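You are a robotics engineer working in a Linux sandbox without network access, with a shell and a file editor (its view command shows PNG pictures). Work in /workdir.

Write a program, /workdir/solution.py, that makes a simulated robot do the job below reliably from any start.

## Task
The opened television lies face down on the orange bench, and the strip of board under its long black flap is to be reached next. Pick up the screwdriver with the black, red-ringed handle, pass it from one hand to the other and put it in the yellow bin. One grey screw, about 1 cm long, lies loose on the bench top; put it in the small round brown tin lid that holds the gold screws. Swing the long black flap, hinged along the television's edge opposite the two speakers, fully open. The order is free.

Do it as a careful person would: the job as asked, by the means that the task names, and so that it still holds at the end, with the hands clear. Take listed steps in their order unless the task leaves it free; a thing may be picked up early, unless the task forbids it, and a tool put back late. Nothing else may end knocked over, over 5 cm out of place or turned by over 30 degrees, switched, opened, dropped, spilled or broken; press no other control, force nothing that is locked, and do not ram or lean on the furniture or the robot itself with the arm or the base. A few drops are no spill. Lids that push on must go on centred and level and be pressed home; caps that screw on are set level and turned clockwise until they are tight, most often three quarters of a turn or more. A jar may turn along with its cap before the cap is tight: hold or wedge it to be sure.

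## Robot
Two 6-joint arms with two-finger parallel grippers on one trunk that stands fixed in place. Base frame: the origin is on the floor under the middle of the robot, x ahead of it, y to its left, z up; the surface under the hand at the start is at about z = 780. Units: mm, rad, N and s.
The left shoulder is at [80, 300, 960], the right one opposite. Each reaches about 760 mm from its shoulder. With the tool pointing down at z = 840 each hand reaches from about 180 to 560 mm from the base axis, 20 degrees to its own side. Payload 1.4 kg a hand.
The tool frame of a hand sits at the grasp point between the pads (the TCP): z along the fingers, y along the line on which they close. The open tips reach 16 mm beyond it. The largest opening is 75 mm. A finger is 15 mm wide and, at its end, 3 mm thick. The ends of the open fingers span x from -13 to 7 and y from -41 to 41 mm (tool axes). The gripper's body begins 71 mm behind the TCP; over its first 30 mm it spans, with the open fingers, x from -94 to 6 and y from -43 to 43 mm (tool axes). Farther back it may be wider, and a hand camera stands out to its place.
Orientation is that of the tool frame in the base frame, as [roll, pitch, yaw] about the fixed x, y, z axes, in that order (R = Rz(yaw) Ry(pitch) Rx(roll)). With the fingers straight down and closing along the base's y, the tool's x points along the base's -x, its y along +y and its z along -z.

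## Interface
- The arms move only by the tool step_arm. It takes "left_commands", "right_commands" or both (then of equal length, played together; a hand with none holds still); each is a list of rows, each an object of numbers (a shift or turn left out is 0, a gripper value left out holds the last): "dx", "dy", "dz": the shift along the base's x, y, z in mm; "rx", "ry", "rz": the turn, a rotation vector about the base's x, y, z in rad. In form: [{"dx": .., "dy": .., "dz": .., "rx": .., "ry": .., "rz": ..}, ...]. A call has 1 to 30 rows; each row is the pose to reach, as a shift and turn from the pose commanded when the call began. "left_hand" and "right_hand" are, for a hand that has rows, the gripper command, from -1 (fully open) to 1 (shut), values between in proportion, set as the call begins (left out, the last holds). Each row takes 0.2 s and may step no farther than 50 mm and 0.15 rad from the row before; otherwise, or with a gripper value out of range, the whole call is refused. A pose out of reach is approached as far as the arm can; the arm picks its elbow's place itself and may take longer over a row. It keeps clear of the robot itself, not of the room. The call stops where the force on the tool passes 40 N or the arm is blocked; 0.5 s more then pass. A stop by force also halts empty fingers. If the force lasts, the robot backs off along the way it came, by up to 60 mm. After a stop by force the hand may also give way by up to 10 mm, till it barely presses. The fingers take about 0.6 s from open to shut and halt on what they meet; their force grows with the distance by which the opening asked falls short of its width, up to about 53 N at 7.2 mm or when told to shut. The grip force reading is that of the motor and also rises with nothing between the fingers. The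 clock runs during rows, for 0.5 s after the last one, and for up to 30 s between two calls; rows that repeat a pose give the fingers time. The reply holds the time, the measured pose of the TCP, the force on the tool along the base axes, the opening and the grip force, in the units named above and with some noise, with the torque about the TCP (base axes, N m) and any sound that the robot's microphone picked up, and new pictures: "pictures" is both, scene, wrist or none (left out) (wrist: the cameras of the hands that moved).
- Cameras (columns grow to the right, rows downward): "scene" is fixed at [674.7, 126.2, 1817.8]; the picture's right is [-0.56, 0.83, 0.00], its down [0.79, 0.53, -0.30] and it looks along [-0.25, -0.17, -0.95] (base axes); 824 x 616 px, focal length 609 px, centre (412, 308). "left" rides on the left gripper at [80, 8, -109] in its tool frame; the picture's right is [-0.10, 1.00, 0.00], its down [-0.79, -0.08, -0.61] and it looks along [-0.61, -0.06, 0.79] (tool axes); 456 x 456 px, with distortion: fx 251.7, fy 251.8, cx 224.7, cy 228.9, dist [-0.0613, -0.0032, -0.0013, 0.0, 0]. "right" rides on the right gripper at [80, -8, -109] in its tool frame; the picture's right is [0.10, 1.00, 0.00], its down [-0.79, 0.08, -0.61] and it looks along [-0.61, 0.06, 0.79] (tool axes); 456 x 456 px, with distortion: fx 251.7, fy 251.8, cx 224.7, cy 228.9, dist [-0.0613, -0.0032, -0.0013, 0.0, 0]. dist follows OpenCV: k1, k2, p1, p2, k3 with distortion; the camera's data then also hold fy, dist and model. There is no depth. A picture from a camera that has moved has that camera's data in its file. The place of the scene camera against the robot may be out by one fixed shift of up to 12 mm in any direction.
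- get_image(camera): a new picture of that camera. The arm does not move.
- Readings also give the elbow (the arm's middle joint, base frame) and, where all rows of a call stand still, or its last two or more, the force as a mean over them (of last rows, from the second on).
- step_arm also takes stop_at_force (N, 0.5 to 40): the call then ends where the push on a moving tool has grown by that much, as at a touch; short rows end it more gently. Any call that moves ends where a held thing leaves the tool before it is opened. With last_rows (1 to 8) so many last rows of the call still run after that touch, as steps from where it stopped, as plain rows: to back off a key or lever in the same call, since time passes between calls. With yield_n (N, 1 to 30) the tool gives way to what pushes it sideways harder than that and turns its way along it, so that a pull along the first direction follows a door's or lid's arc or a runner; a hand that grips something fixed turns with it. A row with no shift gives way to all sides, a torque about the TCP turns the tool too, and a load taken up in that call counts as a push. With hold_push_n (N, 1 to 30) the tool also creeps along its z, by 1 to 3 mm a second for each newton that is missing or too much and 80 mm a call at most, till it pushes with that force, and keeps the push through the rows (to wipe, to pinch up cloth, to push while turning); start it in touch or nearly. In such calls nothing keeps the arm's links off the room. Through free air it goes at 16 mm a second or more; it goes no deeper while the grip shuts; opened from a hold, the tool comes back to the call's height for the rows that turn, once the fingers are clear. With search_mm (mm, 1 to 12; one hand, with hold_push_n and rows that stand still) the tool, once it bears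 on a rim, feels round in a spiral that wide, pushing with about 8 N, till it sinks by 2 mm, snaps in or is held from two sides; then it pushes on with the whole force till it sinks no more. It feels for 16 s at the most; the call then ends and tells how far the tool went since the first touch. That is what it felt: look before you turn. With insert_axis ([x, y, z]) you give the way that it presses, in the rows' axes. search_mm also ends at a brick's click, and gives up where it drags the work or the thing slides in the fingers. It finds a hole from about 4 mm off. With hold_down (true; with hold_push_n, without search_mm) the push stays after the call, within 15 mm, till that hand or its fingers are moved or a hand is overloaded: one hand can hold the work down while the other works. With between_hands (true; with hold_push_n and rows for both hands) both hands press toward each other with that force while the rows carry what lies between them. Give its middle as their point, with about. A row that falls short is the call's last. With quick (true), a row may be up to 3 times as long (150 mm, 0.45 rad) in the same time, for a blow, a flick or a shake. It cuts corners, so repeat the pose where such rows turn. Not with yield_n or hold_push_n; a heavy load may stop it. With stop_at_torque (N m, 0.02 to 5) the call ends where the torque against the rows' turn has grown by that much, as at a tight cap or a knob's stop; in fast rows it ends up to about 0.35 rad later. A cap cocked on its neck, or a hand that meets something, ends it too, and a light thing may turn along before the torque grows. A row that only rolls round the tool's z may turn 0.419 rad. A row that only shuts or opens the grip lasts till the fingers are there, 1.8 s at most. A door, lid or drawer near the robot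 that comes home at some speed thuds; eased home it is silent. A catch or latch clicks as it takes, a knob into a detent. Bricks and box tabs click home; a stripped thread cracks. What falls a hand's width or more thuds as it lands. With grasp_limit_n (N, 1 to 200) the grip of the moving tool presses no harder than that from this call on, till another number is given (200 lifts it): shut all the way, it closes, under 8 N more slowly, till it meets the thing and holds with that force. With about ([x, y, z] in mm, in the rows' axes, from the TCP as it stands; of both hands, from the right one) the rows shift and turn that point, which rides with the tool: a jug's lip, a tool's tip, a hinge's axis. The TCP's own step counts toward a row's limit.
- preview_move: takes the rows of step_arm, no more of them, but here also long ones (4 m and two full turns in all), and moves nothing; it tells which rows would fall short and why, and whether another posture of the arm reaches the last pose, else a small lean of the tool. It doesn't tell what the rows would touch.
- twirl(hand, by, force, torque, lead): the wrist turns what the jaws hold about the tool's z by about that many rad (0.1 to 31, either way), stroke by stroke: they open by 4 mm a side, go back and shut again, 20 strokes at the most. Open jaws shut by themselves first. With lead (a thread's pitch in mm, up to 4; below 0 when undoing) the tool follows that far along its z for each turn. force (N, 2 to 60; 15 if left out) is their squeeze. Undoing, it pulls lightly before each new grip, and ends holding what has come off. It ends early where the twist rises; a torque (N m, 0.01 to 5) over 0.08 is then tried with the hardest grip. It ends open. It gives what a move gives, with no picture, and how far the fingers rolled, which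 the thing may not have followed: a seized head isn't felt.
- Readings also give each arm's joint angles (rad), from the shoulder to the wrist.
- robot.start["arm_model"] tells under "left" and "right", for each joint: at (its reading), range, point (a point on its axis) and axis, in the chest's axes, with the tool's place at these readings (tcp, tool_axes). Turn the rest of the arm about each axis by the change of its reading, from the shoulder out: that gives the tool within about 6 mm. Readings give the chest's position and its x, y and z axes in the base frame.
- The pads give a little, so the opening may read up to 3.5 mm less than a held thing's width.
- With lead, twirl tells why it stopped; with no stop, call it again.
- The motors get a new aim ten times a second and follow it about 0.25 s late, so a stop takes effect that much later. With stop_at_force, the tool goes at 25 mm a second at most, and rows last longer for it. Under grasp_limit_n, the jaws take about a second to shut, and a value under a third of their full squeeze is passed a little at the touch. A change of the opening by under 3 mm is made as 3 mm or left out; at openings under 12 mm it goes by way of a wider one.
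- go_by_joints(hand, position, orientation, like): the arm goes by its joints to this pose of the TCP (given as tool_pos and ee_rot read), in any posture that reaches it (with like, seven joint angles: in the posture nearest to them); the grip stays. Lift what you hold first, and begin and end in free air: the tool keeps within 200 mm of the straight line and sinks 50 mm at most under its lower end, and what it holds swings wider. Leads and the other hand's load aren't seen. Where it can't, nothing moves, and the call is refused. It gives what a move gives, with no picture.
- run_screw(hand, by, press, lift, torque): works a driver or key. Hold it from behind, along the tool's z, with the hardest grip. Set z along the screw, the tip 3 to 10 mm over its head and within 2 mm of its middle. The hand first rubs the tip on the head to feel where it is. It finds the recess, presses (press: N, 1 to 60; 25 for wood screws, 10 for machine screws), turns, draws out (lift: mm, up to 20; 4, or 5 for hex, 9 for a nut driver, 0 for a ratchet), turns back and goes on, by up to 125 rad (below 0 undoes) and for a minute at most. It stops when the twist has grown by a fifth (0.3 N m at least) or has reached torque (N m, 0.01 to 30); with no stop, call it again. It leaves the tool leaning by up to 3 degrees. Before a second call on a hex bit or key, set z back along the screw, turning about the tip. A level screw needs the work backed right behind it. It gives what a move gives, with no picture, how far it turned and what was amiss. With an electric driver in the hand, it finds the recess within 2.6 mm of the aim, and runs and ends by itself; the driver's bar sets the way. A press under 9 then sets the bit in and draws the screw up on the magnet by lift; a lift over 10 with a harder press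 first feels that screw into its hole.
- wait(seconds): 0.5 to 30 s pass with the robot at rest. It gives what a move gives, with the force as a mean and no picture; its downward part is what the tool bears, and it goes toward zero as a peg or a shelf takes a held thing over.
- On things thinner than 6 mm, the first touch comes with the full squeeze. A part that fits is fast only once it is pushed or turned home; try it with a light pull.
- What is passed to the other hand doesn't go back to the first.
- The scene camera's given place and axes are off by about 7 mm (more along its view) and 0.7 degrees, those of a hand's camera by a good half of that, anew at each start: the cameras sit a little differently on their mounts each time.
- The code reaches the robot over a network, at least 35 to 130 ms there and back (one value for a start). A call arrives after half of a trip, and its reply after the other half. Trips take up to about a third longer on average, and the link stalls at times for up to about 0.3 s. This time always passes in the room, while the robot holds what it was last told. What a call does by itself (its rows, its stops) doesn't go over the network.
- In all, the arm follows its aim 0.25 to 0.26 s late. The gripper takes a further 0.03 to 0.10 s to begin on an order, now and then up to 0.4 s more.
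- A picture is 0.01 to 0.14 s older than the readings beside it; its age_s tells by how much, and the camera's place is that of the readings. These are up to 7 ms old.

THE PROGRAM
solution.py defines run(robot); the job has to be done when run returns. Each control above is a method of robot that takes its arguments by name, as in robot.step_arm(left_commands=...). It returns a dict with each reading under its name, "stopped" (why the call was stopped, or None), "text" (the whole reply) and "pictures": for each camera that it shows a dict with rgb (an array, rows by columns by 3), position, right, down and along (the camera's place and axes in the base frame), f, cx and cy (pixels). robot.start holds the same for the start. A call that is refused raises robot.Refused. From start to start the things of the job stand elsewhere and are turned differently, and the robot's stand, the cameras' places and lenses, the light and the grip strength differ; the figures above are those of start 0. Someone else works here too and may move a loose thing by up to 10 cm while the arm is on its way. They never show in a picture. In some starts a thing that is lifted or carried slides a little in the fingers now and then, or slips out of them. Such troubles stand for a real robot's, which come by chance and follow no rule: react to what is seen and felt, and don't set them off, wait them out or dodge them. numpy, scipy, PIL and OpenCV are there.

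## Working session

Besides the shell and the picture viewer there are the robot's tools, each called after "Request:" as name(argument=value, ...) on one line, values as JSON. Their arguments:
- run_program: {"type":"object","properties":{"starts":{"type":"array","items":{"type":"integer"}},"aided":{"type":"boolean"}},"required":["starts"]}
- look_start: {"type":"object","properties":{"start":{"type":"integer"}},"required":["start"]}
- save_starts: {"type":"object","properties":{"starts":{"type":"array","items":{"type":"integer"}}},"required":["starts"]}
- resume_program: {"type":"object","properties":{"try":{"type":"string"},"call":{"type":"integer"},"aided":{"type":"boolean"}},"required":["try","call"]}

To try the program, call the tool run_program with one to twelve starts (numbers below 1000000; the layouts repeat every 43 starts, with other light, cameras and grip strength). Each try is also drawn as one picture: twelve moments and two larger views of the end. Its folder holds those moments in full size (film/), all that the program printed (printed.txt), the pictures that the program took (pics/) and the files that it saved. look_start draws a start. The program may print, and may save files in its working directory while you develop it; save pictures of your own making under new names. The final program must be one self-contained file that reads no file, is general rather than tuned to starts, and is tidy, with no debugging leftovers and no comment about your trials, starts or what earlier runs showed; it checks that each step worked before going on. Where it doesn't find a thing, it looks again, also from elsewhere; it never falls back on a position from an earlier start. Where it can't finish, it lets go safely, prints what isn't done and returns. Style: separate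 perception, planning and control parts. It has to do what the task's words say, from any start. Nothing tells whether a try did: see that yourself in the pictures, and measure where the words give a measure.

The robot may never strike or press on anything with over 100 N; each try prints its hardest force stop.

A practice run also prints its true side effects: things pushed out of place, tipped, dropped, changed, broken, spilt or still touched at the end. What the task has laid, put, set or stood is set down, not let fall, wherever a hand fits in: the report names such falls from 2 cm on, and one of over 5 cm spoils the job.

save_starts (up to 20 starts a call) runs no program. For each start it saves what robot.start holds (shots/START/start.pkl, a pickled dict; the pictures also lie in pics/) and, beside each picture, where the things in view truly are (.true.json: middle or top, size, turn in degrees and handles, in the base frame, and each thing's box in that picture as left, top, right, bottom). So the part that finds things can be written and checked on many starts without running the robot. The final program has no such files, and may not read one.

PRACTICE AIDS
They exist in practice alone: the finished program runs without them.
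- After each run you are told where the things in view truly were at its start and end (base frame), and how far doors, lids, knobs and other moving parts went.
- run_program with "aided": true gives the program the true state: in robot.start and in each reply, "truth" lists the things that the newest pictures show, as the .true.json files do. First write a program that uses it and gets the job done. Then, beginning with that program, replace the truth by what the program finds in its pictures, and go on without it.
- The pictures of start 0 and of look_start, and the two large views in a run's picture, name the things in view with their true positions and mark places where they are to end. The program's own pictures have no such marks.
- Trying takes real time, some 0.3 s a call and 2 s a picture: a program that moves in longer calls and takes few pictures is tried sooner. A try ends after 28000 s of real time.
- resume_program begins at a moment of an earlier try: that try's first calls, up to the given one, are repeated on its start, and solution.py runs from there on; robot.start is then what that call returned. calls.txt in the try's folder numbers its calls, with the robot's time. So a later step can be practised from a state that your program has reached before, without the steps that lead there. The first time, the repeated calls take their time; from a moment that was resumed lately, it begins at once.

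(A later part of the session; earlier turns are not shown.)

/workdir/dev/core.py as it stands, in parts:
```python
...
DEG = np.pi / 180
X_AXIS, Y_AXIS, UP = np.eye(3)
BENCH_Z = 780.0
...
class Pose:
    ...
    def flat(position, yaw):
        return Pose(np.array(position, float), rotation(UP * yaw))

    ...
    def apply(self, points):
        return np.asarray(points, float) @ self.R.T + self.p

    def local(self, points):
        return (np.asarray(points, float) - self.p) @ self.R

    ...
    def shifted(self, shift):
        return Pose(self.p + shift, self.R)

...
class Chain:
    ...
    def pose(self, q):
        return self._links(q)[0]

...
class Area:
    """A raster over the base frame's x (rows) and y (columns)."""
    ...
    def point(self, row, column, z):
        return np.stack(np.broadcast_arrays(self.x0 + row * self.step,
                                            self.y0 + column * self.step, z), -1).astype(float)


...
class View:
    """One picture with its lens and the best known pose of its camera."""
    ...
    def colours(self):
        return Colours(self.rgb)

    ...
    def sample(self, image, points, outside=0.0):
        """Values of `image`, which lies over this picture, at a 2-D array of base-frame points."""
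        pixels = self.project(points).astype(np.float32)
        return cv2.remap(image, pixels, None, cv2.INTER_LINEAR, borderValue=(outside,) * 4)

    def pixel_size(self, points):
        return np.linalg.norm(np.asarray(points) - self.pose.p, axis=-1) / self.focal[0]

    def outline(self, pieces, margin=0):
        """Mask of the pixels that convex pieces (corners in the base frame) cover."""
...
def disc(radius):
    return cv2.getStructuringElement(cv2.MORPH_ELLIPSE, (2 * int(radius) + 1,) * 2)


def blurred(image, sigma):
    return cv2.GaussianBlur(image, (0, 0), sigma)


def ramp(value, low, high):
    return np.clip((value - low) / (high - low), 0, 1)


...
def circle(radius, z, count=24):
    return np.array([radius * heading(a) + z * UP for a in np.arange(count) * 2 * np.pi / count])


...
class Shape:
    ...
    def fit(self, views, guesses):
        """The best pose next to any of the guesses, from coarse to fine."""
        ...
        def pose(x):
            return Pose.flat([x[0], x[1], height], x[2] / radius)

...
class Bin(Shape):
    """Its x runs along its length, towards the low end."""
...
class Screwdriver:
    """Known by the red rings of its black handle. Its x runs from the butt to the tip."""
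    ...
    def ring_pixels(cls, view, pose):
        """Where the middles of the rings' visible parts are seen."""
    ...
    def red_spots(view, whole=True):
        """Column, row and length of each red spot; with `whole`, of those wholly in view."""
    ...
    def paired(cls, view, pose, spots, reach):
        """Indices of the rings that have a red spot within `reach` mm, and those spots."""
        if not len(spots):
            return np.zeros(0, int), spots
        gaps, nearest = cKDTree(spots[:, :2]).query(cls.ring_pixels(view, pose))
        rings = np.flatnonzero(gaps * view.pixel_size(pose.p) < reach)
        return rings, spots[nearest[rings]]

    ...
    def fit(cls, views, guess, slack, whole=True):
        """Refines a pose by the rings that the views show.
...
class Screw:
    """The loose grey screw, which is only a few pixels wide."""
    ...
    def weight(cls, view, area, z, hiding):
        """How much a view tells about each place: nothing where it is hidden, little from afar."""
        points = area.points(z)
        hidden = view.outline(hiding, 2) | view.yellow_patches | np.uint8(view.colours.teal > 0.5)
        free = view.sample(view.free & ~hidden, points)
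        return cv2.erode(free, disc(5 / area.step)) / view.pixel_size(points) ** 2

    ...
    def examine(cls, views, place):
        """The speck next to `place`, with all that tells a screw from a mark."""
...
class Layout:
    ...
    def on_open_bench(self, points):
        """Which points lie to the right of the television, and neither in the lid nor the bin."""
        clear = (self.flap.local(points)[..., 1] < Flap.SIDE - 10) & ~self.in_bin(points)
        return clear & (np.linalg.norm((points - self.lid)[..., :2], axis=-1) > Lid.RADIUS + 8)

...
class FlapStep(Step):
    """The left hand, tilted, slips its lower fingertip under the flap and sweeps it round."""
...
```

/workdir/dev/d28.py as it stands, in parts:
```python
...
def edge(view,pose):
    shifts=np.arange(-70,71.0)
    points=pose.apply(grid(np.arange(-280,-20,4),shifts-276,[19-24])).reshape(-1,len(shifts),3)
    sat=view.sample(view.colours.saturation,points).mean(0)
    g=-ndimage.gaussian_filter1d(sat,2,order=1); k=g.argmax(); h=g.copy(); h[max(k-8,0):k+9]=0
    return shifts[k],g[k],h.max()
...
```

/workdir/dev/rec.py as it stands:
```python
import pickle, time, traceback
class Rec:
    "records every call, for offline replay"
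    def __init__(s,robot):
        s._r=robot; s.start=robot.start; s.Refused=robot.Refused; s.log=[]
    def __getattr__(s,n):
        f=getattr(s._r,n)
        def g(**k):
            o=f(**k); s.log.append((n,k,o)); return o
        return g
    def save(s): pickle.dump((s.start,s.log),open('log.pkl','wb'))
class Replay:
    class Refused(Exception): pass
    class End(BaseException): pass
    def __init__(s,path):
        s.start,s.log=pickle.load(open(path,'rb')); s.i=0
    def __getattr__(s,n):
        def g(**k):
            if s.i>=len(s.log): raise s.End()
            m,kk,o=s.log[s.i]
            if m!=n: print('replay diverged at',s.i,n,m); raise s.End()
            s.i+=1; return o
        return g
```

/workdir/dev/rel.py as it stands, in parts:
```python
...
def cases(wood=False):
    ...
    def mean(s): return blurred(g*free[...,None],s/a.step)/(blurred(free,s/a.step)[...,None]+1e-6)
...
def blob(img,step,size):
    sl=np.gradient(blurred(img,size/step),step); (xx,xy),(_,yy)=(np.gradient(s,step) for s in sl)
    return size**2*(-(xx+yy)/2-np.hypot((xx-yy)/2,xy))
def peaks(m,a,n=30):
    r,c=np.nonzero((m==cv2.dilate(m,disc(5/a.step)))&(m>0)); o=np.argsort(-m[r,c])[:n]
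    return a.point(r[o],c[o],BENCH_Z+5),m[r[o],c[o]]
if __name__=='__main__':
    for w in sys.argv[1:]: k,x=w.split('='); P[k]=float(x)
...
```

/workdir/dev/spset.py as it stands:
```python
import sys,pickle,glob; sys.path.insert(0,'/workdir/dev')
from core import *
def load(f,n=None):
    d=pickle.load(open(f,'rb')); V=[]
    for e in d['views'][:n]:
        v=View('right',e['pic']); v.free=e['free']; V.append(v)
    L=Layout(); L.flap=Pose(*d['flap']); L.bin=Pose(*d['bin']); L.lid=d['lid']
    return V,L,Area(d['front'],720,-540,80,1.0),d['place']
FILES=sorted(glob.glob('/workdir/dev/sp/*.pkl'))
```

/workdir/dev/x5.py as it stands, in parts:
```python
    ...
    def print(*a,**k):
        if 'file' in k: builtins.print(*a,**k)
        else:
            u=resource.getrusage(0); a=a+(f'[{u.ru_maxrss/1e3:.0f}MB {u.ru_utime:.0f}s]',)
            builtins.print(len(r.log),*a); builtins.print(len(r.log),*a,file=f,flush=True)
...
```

View /workdir/v/m.png

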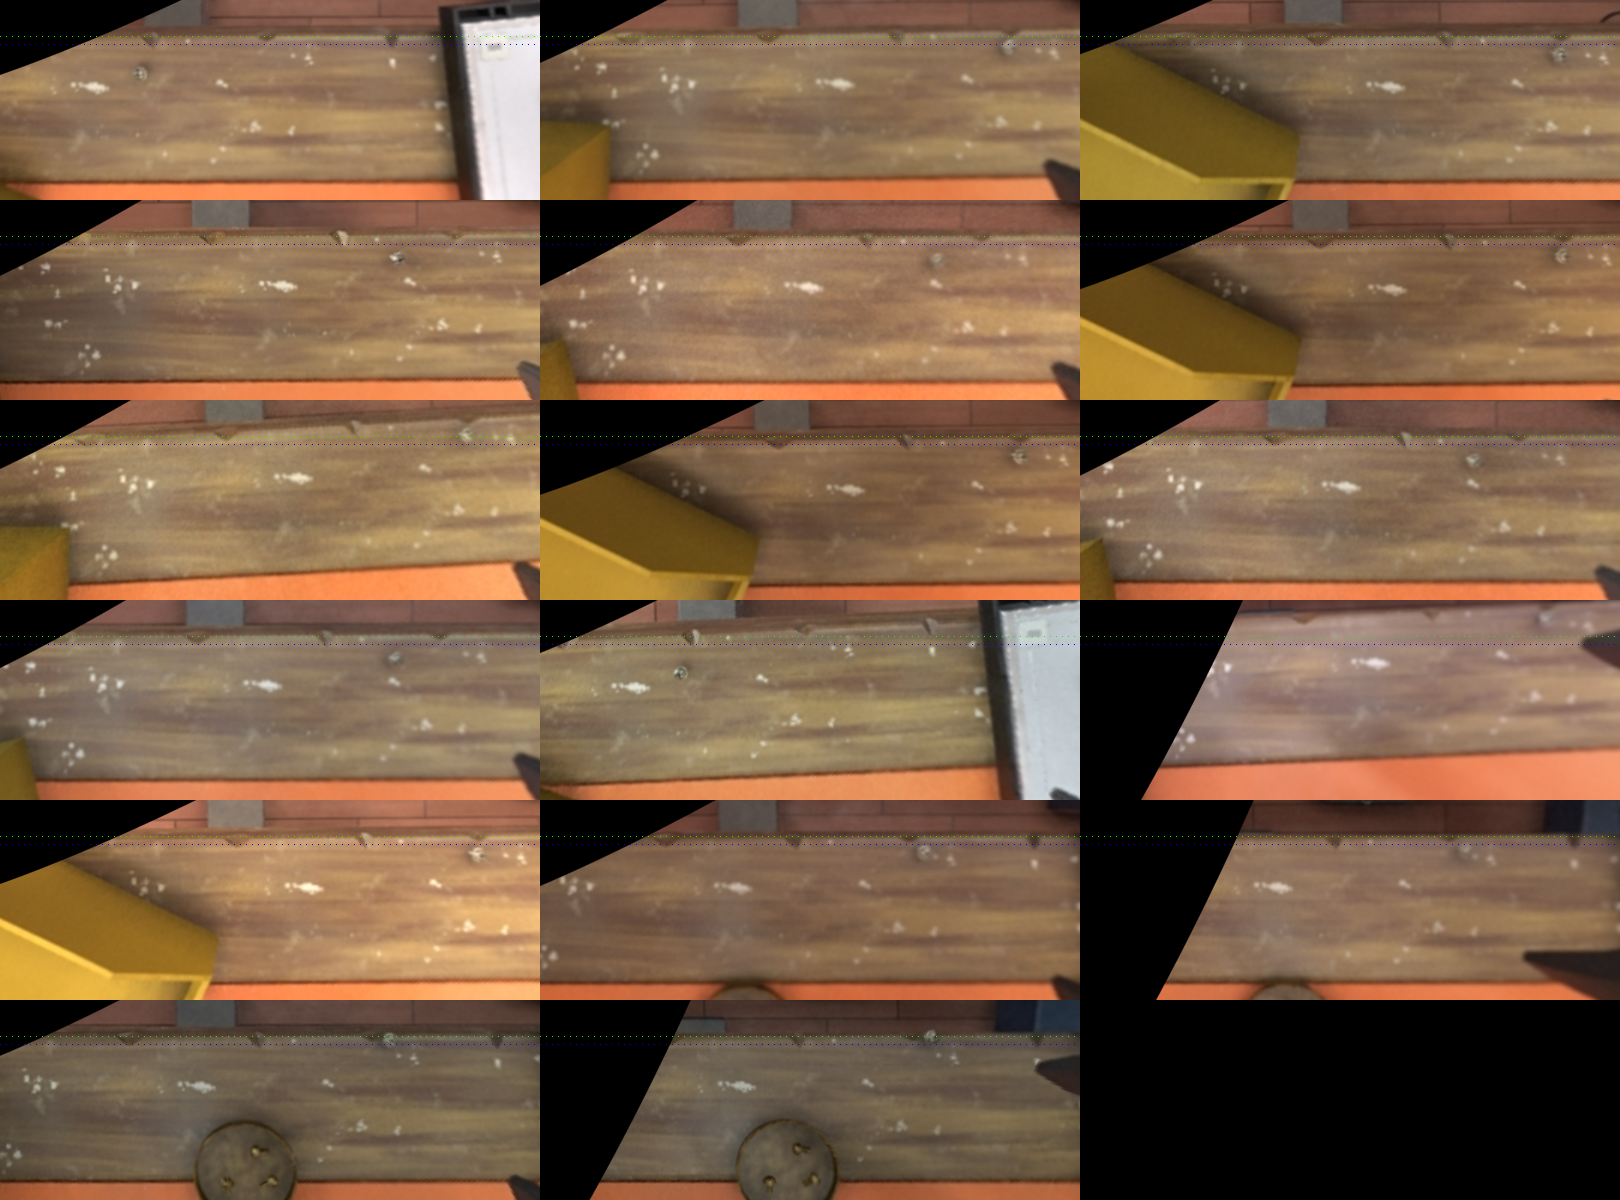

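```bash
cd /workdir && cat > dev/rel2.py <<'E'
from rel import cases,peaks,blob
from spset import *
def front_edge(views):
    area, strip_width = Area(220, 560, -600, -40, 1.0), 72
    points, rise = area.points(BENCH_Z), 0
    for view in views:
        red, green, _ = cv2.split(np.log(view.rgb.astype(np.float32) + 12))
        seen = cv2.erode(view.sample(view.free, points), disc(8)) / view.pixel_size(points) ** 2
        rise += seen * ndimage.gaussian_filter1d(view.sample(red - green, points), 2, 0, order=1)
    middle, yaws = rise.shape[1] / 2, np.arange(-4, 4.1, 0.2) * DEG
    profiles = np.array([cv2.warpAffine(rise, np.array([[1, 0, 0], [yaw, 1, -yaw * middle]]),
                                        rise.shape[::-1]).sum(1) for yaw in yaws])
    turn, row = np.unravel_index(profiles.argmax(), profiles.shape)
    return Pose.flat(area.point(row, middle, BENCH_Z) - strip_width * X_AXIS, yaws[turn])
P=dict(fine=0.8,coarse=4,chroma=0.4,k=0.12,pool=1.5,h=5,power=4,size=2.5,edge=1,prior=0.1,step=0.8,far=1.8,soft=2)
def wblur(img,w,s):
    if img.ndim==3: return blurred(img*w[...,None],s)/(blurred(w,s)[...,None]+1e-6)
    return blurred(img*w,s)/(blurred(w,s)+1e-6)
class Relief:
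    def __init__(s,V,a,hiding,edge):
        s.V,s.a=V,a; pts=a.points(BENCH_Z); top=np.uint8(edge.local(pts)[...,0]>P['edge']); D=[];W=[]
        for v in V:
            g=v.sample(v.rgb.astype(np.float32),pts); g=np.dstack([g.mean(2),(g[...,2]-g[...,0])*P['chroma']])
            hidden=v.outline(hiding,2)|v.yellow_patches|np.uint8(v.colours.teal>0.5)
            free=np.float32(cv2.erode(v.sample(v.free&~hidden,pts),disc(2/a.step)))
            ps=np.float32(v.pixel_size(pts)); m=free*top; lo=wblur(g,m,P['coarse']/a.step)
            D.append((wblur(g,m,P['fine']/a.step)-lo)/(lo[...,:1]+12))
            W.append(m*ramp(blurred(free,P['soft']*2/a.step),0.7,1)/ps**P['power']*(ps<P['far']))
        D,W=np.array(D),np.array(W)
        tot=W.sum(0)+1e-9; T=(D*W[...,None]).sum(0)/tot[...,None]
        g=np.gradient(T,a.step,axis=(0,1)); edge=blurred((g[0]**2+g[1]**2).sum(2),P['pool']/a.step)
        s.E=[];s.U=[]
        for v,d,w in zip(V,D,W):
            rest=1-w/tot; u=w*rest
            e=wblur(((d-T)**2).sum(2)/(rest+0.05),u,P['pool']/a.step)
            ok=(w>0.3)&(rest>0.2); noise=np.median(e[ok]) if ok.any() else 1
            s.E.append(np.log(1+e/(noise+P['k']**2*edge))); s.U.append(u)
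    def at(s,h,a=None):
        a=a or s.a; pts=a.points(BENCH_Z); num=0.7*P['prior']; den=P['prior']
        for v,e,u in zip(s.V,s.E,s.U):
            q=v.pose.p+(pts-v.pose.p)*(v.pose.p[2]-BENCH_Z)/(v.pose.p[2]-BENCH_Z-h)
            mp=np.float32((q[...,1::-1]-[s.a.y0,s.a.x0])/s.a.step)
            e,u=(cv2.remap(np.float32(x),mp,None,cv2.INTER_LINEAR) for x in (e,u)); num=num+e*u; den=den+u
        return np.float32(num/den)
if __name__=='__main__':
    from multiprocessing import Pool
    for w in sys.argv[2:]: k,x=w.split('='); P[k]=float(x)
    cv2.setNumThreads(1)
    def one(c):
        name,V,L,A,t=c; edge=front_edge(V); wood=sys.argv[1]=='wood'
        a=Area(A.x0-16,A.x0+110 if wood else 720,-540,80,P['step'])
        r=Relief(V,a,[L.bin.apply(Bin.corners)],edge); R=r.at(P['h']); pts=a.points(BENCH_Z)
        B=np.float32(blob(R,a.step,P['size'])*L.on_open_bench(pts))
        pl,val=peaks(B,a); d=np.linalg.norm((pl-t)[:,:2],axis=1); k=np.flatnonzero(d<5); f=np.flatnonzero(d>9)[0]
        im=np.dstack([np.clip((R-0.4)*130,0,255)]*3).astype(np.uint8); cv2.circle(im,(int((t[1]-a.y0)/a.step),int((t[0]-a.x0)/a.step)),20,(0,0,255)); cv2.putText(im,name,(3,150),0,.5,(0,255,255))
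        return name,val[k[0]] if len(k) else 0,val[f],k[0] if len(k) else -1,edge.local(t)[0],edge.local(pl[f])[0],pl[f,1],im
    with Pool(2) as p: O=list(p.imap(one,cases(sys.argv[1]=='wood')))
    O.sort(key=lambda o:o[1]/o[2])
    print('; '.join("%s %.2f/%.2f r%d d%.0f f%.0f,%.0f"%o[:7] for o in O[:12])); print('mean log ratio',np.mean([np.log(o[1]/o[2]+.05) for o in O]))
    T=[o[7] for o in O[:16 if sys.argv[1]=='wood' else 6]]; h=max(t.shape[0] for t in T); T=[np.pad(t,((0,h-len(t)),(0,0),(0,0))) for t in T]
    cv2.imwrite('/workdir/v/m.png',np.vstack([np.hstack(T[i:i+2]) for i in range(0,len(T),2)]))
E
cd dev; time OMP_NUM_THREADS=1 python3 rel2.py wood
```

```text
28:97 0.56/0.82 r1 d9 f3,-118; 35a 0.24/0.32 r2 d49 f69,-478; 18:9 0.52/0.67 r1 d79 f3,-125; 19:24 0.45/0.56 r1 d12 f3,-130; 23:52 0.47/0.56 r1 d79 f3,-126; 20:23 0.51/0.57 r1 d44 f2,-131; 28:95 0.45/0.50 r2 d79 f4,-10; 28:87 0.54/0.55 r1 d18 f2,-224; 24:53 0.58/0.58 r0 d7 f71,-486; 24:60 0.47/0.46 r0 d11 f3,-138; 23:51 0.54/0.51 r0 d39 f3,-232; 22:51 0.58/0.51 r0 d37 f3,-233
mean log ratio 0.41183522
real	0m34.036s
user	0m58.953s
sys	0m6.133s
```

View /workdir/v/m.png

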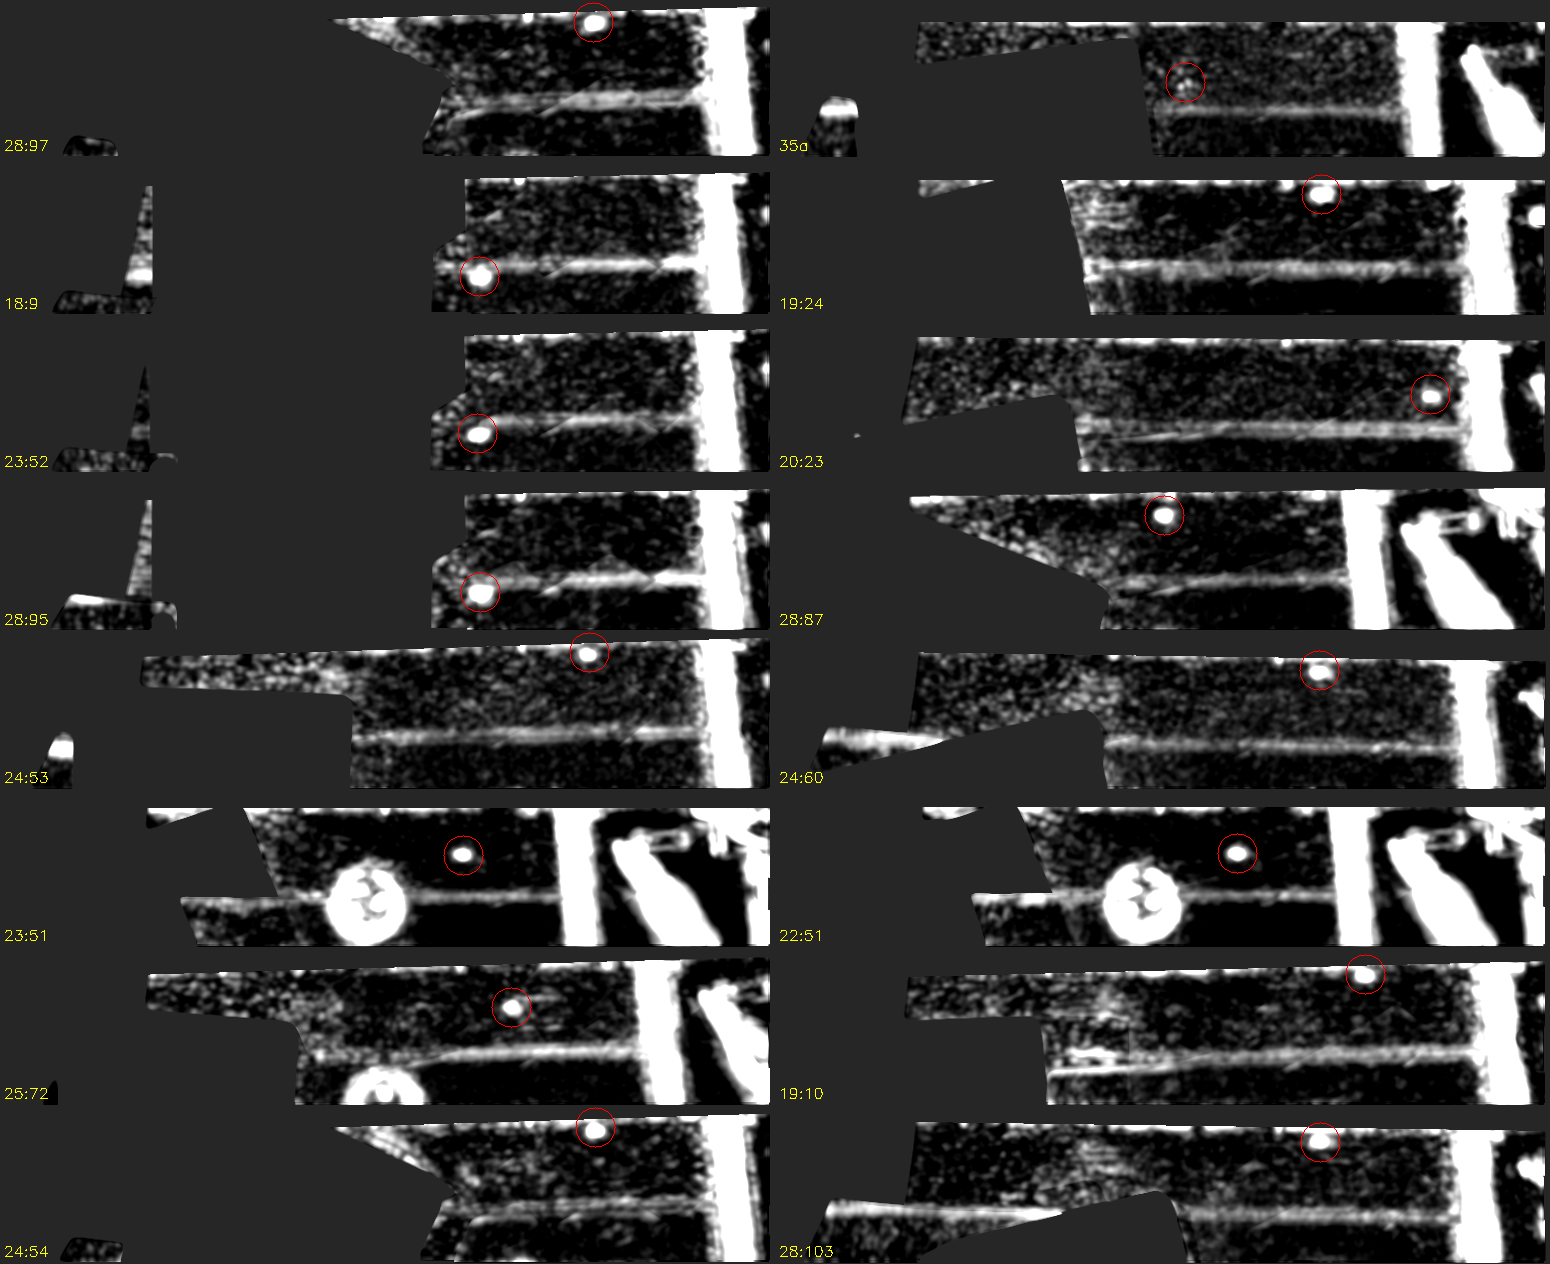

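```bash
cd /workdir/dev; for o in edge=3 edge=4.5 "edge=3 size=3.2" "edge=3 k=0.25" "edge=3 chroma=0.15" "edge=3 coarse=6 fine=1.1"; do echo "== $o"; OMP_NUM_THREADS=1 python3 rel2.py wood $o | cut -c1-330; done
```

```text
== edge=3
35a 0.24/0.32 r2 d49 f69,-478; 28:97 0.55/0.64 r1 d9 f5,-118; 19:24 0.45/0.51 r1 d12 f5,-130; 28:95 0.45/0.48 r1 d79 f5,-124; 23:52 0.47/0.50 r1 d79 f4,-126; 20:23 0.51/0.52 r1 d44 f4,-131; 24:53 0.58/0.58 r0 d7 f71,-486; 28:87 0.54/0.52 r0 d18 f5,-106; 18:9 0.52/0.49 r0 d79 f4,-125; 19:10 0.48/0.41 r0 d7 f77,22; 33a 0.33/0.26 r
mean log ratio 0.52082443
== edge=4.5
33b 0.00/0.29 r-1 d4 f11,-323; 33a 0.17/0.27 r7 d4 f34,-317; 35a 0.24/0.32 r2 d49 f70,-478; 24:53 0.58/0.58 r0 d7 f71,-486; 28:97 0.54/0.52 r0 d9 f6,-118; 28:87 0.54/0.50 r0 d18 f5,-106; 19:10 0.48/0.41 r0 d7 f77,22; 19:24 0.45/0.37 r0 d12 f6,-130; 18:9 0.52/0.41 r0 d79 f72,-422; 28:95 0.45/0.34 r0 d79 f6,-124; 18:7 0.53/0.38 r0
mean log ratio 0.51662666
== edge=3 size=3.2
35a 0.20/0.39 r2 d49 f69,-478; 24:53 0.74/0.66 r0 d7 f71,-486; 20:23 0.62/0.48 r0 d44 f4,-131; 33a 0.37/0.28 r0 d4 f67,-282; 28:97 0.76/0.58 r0 d9 f5,-118; 19:24 0.67/0.50 r0 d12 f5,-130; 28:95 0.63/0.46 r0 d79 f5,-124; 28:87 0.75/0.54 r0 d18 f5,-106; 23:52 0.60/0.42 r0 d79 f4,-126; 18:9 0.68/0.45 r0 d79 f71,-422; 18:7 0.71/0.46
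mean log ratio 0.7643341
== edge=3 k=0.25
28:97 0.40/0.51 r1 d9 f4,-118; 20:23 0.36/0.41 r1 d44 f3,-131; 23:52 0.42/0.43 r1 d79 f4,-126; 24:53 0.43/0.39 r0 d7 f70,-486; 19:10 0.43/0.39 r0 d7 f78,22; 35a 0.21/0.19 r0 d49 f5,-279; 18:9 0.48/0.42 r0 d79 f4,-125; 28:96 0.37/0.32 r0 d8 f34,-145; 19:24 0.39/0.31 r0 d12 f5,-130; 24:60 0.31/0.24 r0 d11 f34,-353; 28:87 0.46/0.36
mean log ratio 0.5426429
== edge=3 chroma=0.15
35a 0.25/0.30 r2 d49 f69,-478; 28:97 0.55/0.65 r1 d9 f5,-118; 19:24 0.47/0.51 r1 d12 f5,-130; 23:52 0.48/0.51 r1 d79 f4,-126; 28:95 0.48/0.49 r1 d79 f5,-124; 20:23 0.54/0.54 r1 d44 f4,-131; 24:53 0.59/0.57 r0 d7 f71,-486; 18:9 0.51/0.50 r0 d79 f4,-125; 28:87 0.56/0.52 r0 d18 f5,-106; 19:10 0.48/0.40 r0 d7 f77,22; 33a 0.33/0.27 r
mean log ratio 0.5209696
== edge=3 coarse=6 fine=1.1
28:95 0.43/0.52 r1 d79 f5,-124; 35a 0.26/0.31 r2 d49 f71,-501; 19:24 0.51/0.54 r1 d12 f5,-130; 28:97 0.64/0.64 r0 d9 f5,-118; 20:23 0.55/0.53 r0 d44 f4,-131; 24:53 0.59/0.58 r0 d7 f71,-485; 28:87 0.53/0.52 r0 d18 f5,-106; 33a 0.30/0.28 r0 d4 f35,-317; 23:52 0.50/0.46 r0 d79 f5,-126; 18:9 0.50/0.45 r0 d79 f5,-125; 33b 0.34/0.30 r
mean log ratio 0.45133922
```

```bash
cd /workdir/dev; cat > d47.py <<'E'
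from rel2 import *
from multiprocessing import Pool
P.update(edge=3,size=3.2,k=0.18)
for w in sys.argv[1:]: k,x=w.split('='); P[k]=float(x)
cv2.setNumThreads(1)
def one(c):
    name,V,L,A,t=c; edge=front_edge(V); hid=[L.bin.apply(Bin.corners)]
    a=Area(A.x0-16,720,-540,80,1.0)
    r=Relief(V,a,hid,edge); R=r.at(P['h']); pts=a.points(BENCH_Z)
    B=np.float32(blob(R,a.step,P['size'])*L.on_open_bench(pts))
    pl,val=peaks(B,a,40); out=[]
    for p,b in zip(pl,val):
        s=Area.around(p,4,1.0); vs=[v for v in V if Screw.weight(v,s,BENCH_Z+5,hid)[4,4]>0]
        if not vs: continue
        around=(np.vstack([circle(7,BENCH_Z),circle(10,BENCH_Z)])+p*[1,1,0])[None]
        bare=np.max([v.sample(v.colours.bench,around)[0] for v in vs],0).mean()
        if bare<0.5 and np.linalg.norm((p-t)[:2])>5: continue
        sp=Screw.examine(vs,p); s=Area.around(p,16,1.0); H=np.arange(-6,15,1.5)
        prof=[blob(r.at(h,s),1.0,2.5)[12:-12,12:-12].max() for h in H]
        i,j=int(p[0]-a.x0),int(p[1]-a.y0)
        out.append(dict(name=name,true=np.linalg.norm((p-t)[:2])<5,dist=np.linalg.norm((p-t)[:2]),p=p,rel=b,level=R[i,j],cover=sum(u[i,j] for u in r.U),strength=sp.strength,z=sp.place[2]-BENCH_Z,views=sp.views,bare=sp.bare,old=sp.relief,merit=sp.merit,hz=H[np.argmax(prof)],edge=edge.local(p)[0],off=np.linalg.norm((sp.place-p)[:2])))
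        if len(out)>=10: break
    return out
with Pool(2) as p: O=list(p.imap(one,cases()))
pickle.dump(O,open('/tmp/feat.pkl','wb'))
E
time OMP_NUM_THREADS=1 python3 d47.py; cat > d48.py <<'E'
import pickle,numpy as np
O=pickle.load(open('/tmp/feat.pkl','rb'))
def row(c): return "%s %s rel %.2f lev %.1f cov %.1f s %.3f z %.0f hz %.1f v%d bare %.2f edge %.0f off %.1f y%.0f"%(c['name'],'T' if c['true'] else 'f',c['rel'],c['level'],c['cover'],c['strength'],c['z'],c['hz'],c['views'],c['bare'],c['edge'],c['off'],c['p'][1])
T=[c for o in O for c in o if c['true']]; F=[c for o in O for c in o if c['dist']>10]
print(len(O),len(T),[o[0]['name'] for o in O if not any(c['true'] for c in o)])
for k in ('rel','strength','z','hz','cover','bare','off'): print(k,'T',np.percentile([c[k] for c in T],[0,5,25,50,95,100]).round(3),'F',np.percentile([c[k] for c in F],[5,25,50,75,95,100]).round(3))
for c in sorted(T,key=lambda c:c['rel']*c['strength'])[:10]: print(row(c))
for c in sorted(F,key=lambda c:-c['rel']*c['strength'])[:22]: print(row(c))
E
python3 d48.py
```

```text
71 71 []
rel T [0.19  0.46  0.553 0.607 0.842 1.022] F [0.166 0.203 0.237 0.289 0.48  0.753]
strength T [0.014 0.019 0.043 0.081 0.225 0.231] F [0.001 0.004 0.006 0.011 0.032 0.096]
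z T [-1.   3.5  5.   6.   8.5 10. ] F [-3. -1.  3.  9. 12. 12.]
hz T [-6.    0.    3.   10.5  12.75 13.5 ] F [-1.5  1.5  3.   3.   9.  13.5]
cover T [1.116 1.456 2.126 3.037 4.199 4.325] F [0.167 0.409 0.784 1.347 2.417 4.929]
bare T [0.999 1.    1.    1.    1.    1.   ] F [0.451 0.774 1.    1.    1.    1.   ]
off T [0.    0.604 1.541 2.062 3.755 5.831] F [2.    4.301 5.852 6.946 8.139 8.485]
35a T rel 0.19 lev 1.9 cov 1.2 s 0.022 z -1 hz 0.0 v3 bare 1.00 edge 48 off 2.1 y-209
30a T rel 0.47 lev 4.0 cov 1.6 s 0.014 z 10 hz -3.0 v3 bare 1.00 edge 9 off 5.8 y-111
33b T rel 0.39 lev 3.6 cov 3.1 s 0.020 z 4 hz 7.5 v5 bare 1.00 edge 4 off 2.5 y-107
28:96 T rel 0.57 lev 4.6 cov 2.2 s 0.016 z 6 hz 12.0 v4 bare 1.00 edge 9 off 2.7 y-72
33a T rel 0.35 lev 3.7 cov 2.0 s 0.027 z 2 hz -6.0 v3 bare 1.00 edge 5 off 4.0 y-106
35b T rel 0.63 lev 3.6 cov 1.3 s 0.017 z 3 hz 3.0 v3 bare 1.00 edge 51 off 4.6 y-212
30b T rel 0.75 lev 4.7 cov 3.1 s 0.015 z 4 hz 0.0 v5 bare 1.00 edge 10 off 3.5 y-110
19:11 T rel 0.63 lev 4.5 cov 1.8 s 0.025 z 8 hz 1.5 v3 bare 1.00 edge 9 off 1.5 y-65
19:10 T rel 0.53 lev 4.4 cov 1.6 s 0.030 z 7 hz 3.0 v3 bare 1.00 edge 9 off 2.8 y-66
23:54 T rel 0.69 lev 4.9 cov 2.1 s 0.025 z 5 hz 0.0 v3 bare 1.00 edge 8 off 3.6 y-64
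25:102 f rel 0.24 lev 2.7 cov 1.6 s 0.096 z 12 hz 4.5 v4 bare 0.86 edge 131 off 5.5 y11
20:12 f rel 0.25 lev 2.1 cov 1.4 s 0.077 z 2 hz 13.5 v3 bare 1.00 edge 63 off 8.1 y-363
33b f rel 0.36 lev 2.1 cov 0.3 s 0.046 z -3 hz 0.0 v2 bare 1.00 edge 219 off 1.1 y-389
19:24 f rel 0.29 lev 2.4 cov 1.8 s 0.058 z 9 hz 13.5 v3 bare 1.00 edge 65 off 6.2 y-289
35b f rel 0.30 lev 2.5 cov 0.4 s 0.054 z -2 hz 3.0 v2 bare 1.00 edge 235 off 5.6 y-442
35b f rel 0.31 lev 2.4 cov 0.4 s 0.053 z 0 hz 9.0 v2 bare 1.00 edge 230 off 6.0 y-449
28:97 f rel 0.39 lev 5.0 cov 0.8 s 0.040 z 11 hz 3.0 v5 bare 0.28 edge 284 off 8.1 y-60
28:87 f rel 0.43 lev 3.1 cov 2.1 s 0.036 z 2 hz 1.5 v3 bare 1.00 edge 5 off 3.2 y-105
35a f rel 0.30 lev 2.3 cov 0.0 s 0.050 z 1 hz 0.0 v2 bare 1.00 edge 68 off 5.7 y-479
25:88 f rel 0.42 lev 3.7 cov 1.8 s 0.036 z -1 hz -3.0 v3 bare 1.00 edge 5 off 2.5 y-60
18:21 f rel 0.61 lev 4.7 cov 1.0 s 0.025 z 11 hz 7.5 v3 bare 1.00 edge 228 off 5.6 y-394
30b f rel 0.26 lev 2.1 cov 0.4 s 0.055 z 0 hz 1.5 v2 bare 1.00 edge 233 off 0.5 y-433
19:11 f rel 0.30 lev 2.4 cov 0.8 s 0.045 z 1 hz 3.0 v3 bare 1.00 edge 236 off 3.0 y-373
22:71 f rel 0.34 lev 2.3 cov 0.5 s 0.040 z 8 hz 0.0 v2 bare 1.00 edge 234 off 7.2 y-438
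18:1 f rel 0.22 lev 2.1 cov 0.5 s 0.060 z 2 hz 7.5 v6 bare 0.39 edge 247 off 8.1 y-182
23:52 f rel 0.25 lev 2.0 cov 0.8 s 0.051 z 6 hz 0.0 v2 bare 1.00 edge 64 off 6.7 y-191
18:21 f rel 0.51 lev 4.6 cov 0.9 s 0.024 z 10 hz 3.0 v3 bare 1.00 edge 236 off 7.5 y-404
28:95 f rel 0.33 lev 2.3 cov 1.0 s 0.037 z 1 hz 1.5 v2 bare 1.00 edge 5 off 4.1 y-124
18:26 f rel 0.27 lev 2.3 cov 0.5 s 0.045 z -1 hz 1.5 v3 bare 1.00 edge 235 off 3.8 y-442
28:96 f rel 0.34 lev 2.4 cov 0.9 s 0.035 z 4 hz 3.0 v2 bare 1.00 edge 235 off 6.5 y-377
18:9 f rel 0.30 lev 2.8 cov 0.9 s 0.038 z 0 hz 3.0 v3 bare 1.00 edge 232 off 6.5 y-380
19:24 f rel 0.32 lev 2.2 cov 1.0 s 0.035 z 11 hz 0.0 v2 bare 1.00 edge 6 off 7.5 y-306
real	2m22.260s
user	4m35.552s
sys	0m3.143s
```

```bash
cd /workdir/dev; cat >> d48.py <<'E'
print()
for c in sorted([c for c in F if c['bare']>0.9],key=lambda c:-c['rel'])[:25]: print(row(c))
def ramp(v,a,b): return np.clip((v-a)/(b-a),0,1)
def merit(c): return c['rel']**2*(0.15+ramp(c['strength'],0.005,0.06))*ramp(c['bare'],0.7,1)*ramp(c['cover'],0.2,1.2)*(0.4+0.6*ramp(c['z'],0,3))
M=sorted(((max(merit(c) for c in o if c['true']),max([merit(c) for c in o if c['dist']>10]+[1e-3]),o[0]['name']) for o in O),key=lambda m:m[0]/m[1])
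print(['%s %.3f/%.3f'%(n,a,b) for a,b,n in M[:14]]); print(np.percentile([m[0] for m in M],[0,5,25,50]),np.percentile([m[1] for m in M],[50,90,100]))
E
python3 d48.py | tail -27
```

```text
24:54 f rel 0.71 lev 5.2 cov 0.9 s 0.004 z -2 hz 3.0 v5 bare 1.00 edge 305 off 6.5 y-54
20:47 f rel 0.70 lev 3.6 cov 0.9 s 0.015 z -3 hz 0.0 v2 bare 1.00 edge 14 off 5.6 y-350
25:90 f rel 0.66 lev 5.6 cov 0.6 s 0.002 z -3 hz 4.5 v4 bare 1.00 edge 364 off 2.7 y-128
25:89 f rel 0.64 lev 5.5 cov 0.6 s 0.002 z 6 hz 4.5 v5 bare 1.00 edge 358 off 5.3 y-118
18:21 f rel 0.61 lev 4.7 cov 1.0 s 0.025 z 11 hz 7.5 v3 bare 1.00 edge 228 off 5.6 y-394
18:21 f rel 0.60 lev 4.3 cov 0.8 s 0.003 z -2 hz 0.0 v2 bare 1.00 edge 216 off 5.5 y-355
24:53 f rel 0.56 lev 3.7 cov 0.2 s 0.015 z -3 hz 0.0 v2 bare 1.00 edge 71 off 5.5 y-486
25:106 f rel 0.56 lev 4.6 cov 0.4 s 0.004 z -3 hz 3.0 v3 bare 1.00 edge 355 off 6.3 y-74
19:10 f rel 0.55 lev 3.3 cov 0.5 s 0.005 z 12 hz 3.0 v2 bare 1.00 edge 272 off 6.9 y-237
25:91 f rel 0.54 lev 4.7 cov 0.2 s -0.048 z 11 hz 3.0 v2 bare 0.94 edge 381 off 5.0 y-150
18:7 f rel 0.53 lev 4.9 cov 0.4 s 0.004 z 9 hz 7.5 v3 bare 1.00 edge 355 off 5.6 y-102
18:21 f rel 0.51 lev 4.6 cov 0.9 s 0.024 z 10 hz 3.0 v3 bare 1.00 edge 236 off 7.5 y-404
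20:17 f rel 0.51 lev 4.2 cov 0.4 s 0.005 z 4 hz 3.0 v3 bare 1.00 edge 357 off 7.2 y-81
23:49 f rel 0.50 lev 4.1 cov 0.6 s 0.008 z 9 hz 3.0 v4 bare 1.00 edge 361 off 8.1 y-119
25:100 f rel 0.50 lev 5.0 cov 0.5 s 0.003 z 4 hz 9.0 v4 bare 0.98 edge 358 off 8.1 y-113
25:99 f rel 0.49 lev 4.7 cov 0.5 s 0.003 z 0 hz 9.0 v4 bare 0.93 edge 357 off 6.2 y-112
20:47 f rel 0.49 lev 3.6 cov 0.9 s 0.007 z 12 hz 0.0 v2 bare 1.00 edge 13 off 4.0 y-374
30a f rel 0.49 lev 5.1 cov 0.4 s 0.002 z 8 hz 9.0 v3 bare 0.95 edge 348 off 7.1 y-106
22:46 f rel 0.49 lev 4.6 cov 0.5 s 0.004 z 5 hz 7.5 v4 bare 1.00 edge 359 off 6.0 y-117
22:49 f rel 0.47 lev 2.6 cov 0.6 s 0.016 z -3 hz 1.5 v2 bare 1.00 edge 214 off 4.5 y-400
28:97 f rel 0.47 lev 3.2 cov 1.1 s 0.023 z -1 hz 1.5 v2 bare 1.00 edge 5 off 3.4 y-118
25:72 f rel 0.44 lev 4.9 cov 0.4 s 0.005 z 6 hz 9.0 v3 bare 1.00 edge 349 off 6.1 y-103
28:87 f rel 0.43 lev 3.1 cov 2.1 s 0.036 z 2 hz 1.5 v3 bare 1.00 edge 5 off 3.2 y-105
25:88 f rel 0.42 lev 3.7 cov 1.8 s 0.036 z -1 hz -3.0 v3 bare 1.00 edge 5 off 2.5 y-60
19:0 f rel 0.42 lev 2.7 cov 2.4 s 0.006 z -3 hz 3.0 v4 bare 1.00 edge 4 off 6.2 y-136
['35a 0.007/0.010', '28:96 0.115/0.054', '18:21 0.374/0.142', '19:24 0.373/0.091', '33a 0.055/0.011', '28:87 0.514/0.106', '20:12 0.378/0.059', '19:11 0.208/0.030', '25:88 0.387/0.051', '28:97 0.282/0.036', '23:52 0.330/0.038', '25:102 0.320/0.036', '28:95 0.370/0.040', '19:10 0.174/0.018']
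[0.00660446 0.09195426 0.272921   0.37016695] [0.01419648 0.03959114 0.14230077]
```

```bash
cd /workdir/dev; cat > d49.py <<'E'
"replays runs and keeps every call of Screwdriver.track"
import sys,pickle,types; sys.path.insert(0,'/workdir/dev')
from rec import Replay
import numpy as np
for run in sys.argv[1:]:
    src=open(f'/workdir/runs/{run}/solution.py').read().split("\nimport sys")[0]
    m=types.ModuleType('old'); sys.modules['old']=m; exec(src,m.__dict__); m.note=lambda *a:None; m.print=lambda *a,**k:None
    r=Replay(f'/workdir/runs/{run}/log.pkl'); tr=m.Screwdriver.track.__func__; out=[]
    def track(cls,v,guess,slack):
        p=tr(cls,v,guess,slack)
        out.append(dict(call=r.i,cam=v.camera,pic=dict(rgb=v.rgb,position=v.pose.p,right=v.pose.R[:,0],down=v.pose.R[:,1],along=v.pose.R[:,2],f=v.focal[0],fy=v.focal[1],cx=v.centre[0],cy=v.centre[1],dist=v.distortion),free=v.free,guess=(guess.p,guess.R),slack=slack,got=p and (p.p,p.R)))
        return p
    m.Screwdriver.track=classmethod(track)
    def stop(s): raise r.End()
    m.FlapStep.attempt=stop
    try: m.run(r)
    except r.End: pass
    pickle.dump(out,open(f'/workdir/dev/tr/{run}.pkl','wb')); print(run,len(out),end='; ',flush=True)
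E
mkdir -p tr; export OMP_NUM_THREADS=1; python3 d49.py 031_start37
R=$(ls -d ../runs/02[58]_start* | xargs -n1 basename); (nohup python3 d49.py $R > /tmp/a.txt 2>&1 &) 
cat > d50.py <<'E'
import sys,pickle; sys.path.insert(0,'/workdir/dev')
from core import *
np.set_printoptions(precision=1,suppress=True,linewidth=200)
T=[]
for e in pickle.load(open(f'/workdir/dev/tr/{sys.argv[1]}.pkl','rb')):
    if str(e['call']) not in sys.argv[2:]: continue
    v=View(e['cam'],e['pic']); v.free=e['free']; g=Pose(*e['guess']); S=Screwdriver; spots=S.red_spots(v,whole=False)
    im=cv2.resize(v.rgb[60:290,130:330,::-1],None,fx=2.5,fy=2.5); red=cv2.resize(np.uint8(v.colours.red[60:290,130:330]*255),None,fx=2.5,fy=2.5)
    for p in S.ring_pixels(v,g): cv2.drawMarker(im,tuple(((p-[130,60])*2.5).astype(int)),(0,255,0),0,8)
    for p in spots[:,:2]: cv2.circle(im,tuple(((p-[130,60])*2.5).astype(int)),3,(255,255,0))
    T.append(np.vstack([im,np.dstack([red]*3)]))
    for slide in (0,-9,9,-18,18):
        pose=S.fit([v],g.shifted(slide*g.R[:,0]),e['slack'],whole=False); rings,seen=S.paired(v,pose,spots,4)
        print(e['call'],slide,pose.p,pose.R[:,0]*57.3,rings,np.linalg.norm(S.ring_pixels(v,pose)[rings]-seen[:,:2],axis=1),seen[:,2])
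cv2.imwrite('/workdir/v/m.png',np.hstack(T))
E
python3 d50.py 031_start37 93 96 100
```

```text
031_start37 19; 93 0 [-12.   -1.9  16.1] [ 51.1  -0.2 -25.9] [1 2 3] [1.  1.7 0.4] [27.2 25.6 36.4]
93 -9 [-17.   -2.7  20.4] [ 52.3   0.6 -23.3] [1 2 3] [1.1 0.4 5.9] [27.2 25.6 36.4]
93 9 [-11.1  -2.1  15.1] [ 51.    0.8 -26.1] [1 2 3] [1.2 0.5 4.1] [27.2 25.6 36.4]
93 -18 [-32.8  -1.9  23. ] [ 51.5  -0.  -25. ] [2] [0.3] [27.2]
93 18 [ 7.6 -3.  13.7] [ 49.5   1.6 -28.8] [0 1] [1.  0.3] [27.2 25.6]
96 0 [-11.8  -3.3  12.6] [ 52.2   0.  -23.6] [1] [0.2] [18.9]
96 -9 [-14.5  -3.8  17.2] [ 51.8   0.  -24.5] [1] [0.3] [18.9]
96 9 [-2.6 -7.  28.7] [ 34.    5.5 -45.8] [0 1 2] [0.6 0.6 5.9] [18.9 18.9 18.9]
96 -18 [-19.9  -7.6  42.8] [ 34.1   0.4 -46.1] [2] [0.7] [18.9]
96 18 [11.8 -4.2  6.6] [ 50.7   0.4 -26.8] [0] [0.3] [18.9]
100 0 [576.4  20.6 836.5] [-51.9  22.   10.1] [] [] []
100 -9 [581.2  21.2 832.9] [-51.8  22.3  10.2] [2] [2.4] [13.4]
100 9 [567.   19.5 842.7] [-51.1  23.7  10.6] [1] [0.2] [13.5]
100 -18 [590.2  10.5 837.3] [-51.1  23.6  10.9] [2] [0.2] [13.5]
100 18 [556.1  25.7 846.7] [-52.1  23.7  -0.5] [0 1] [3.8 4.3] [ 9.4 13.4]
```

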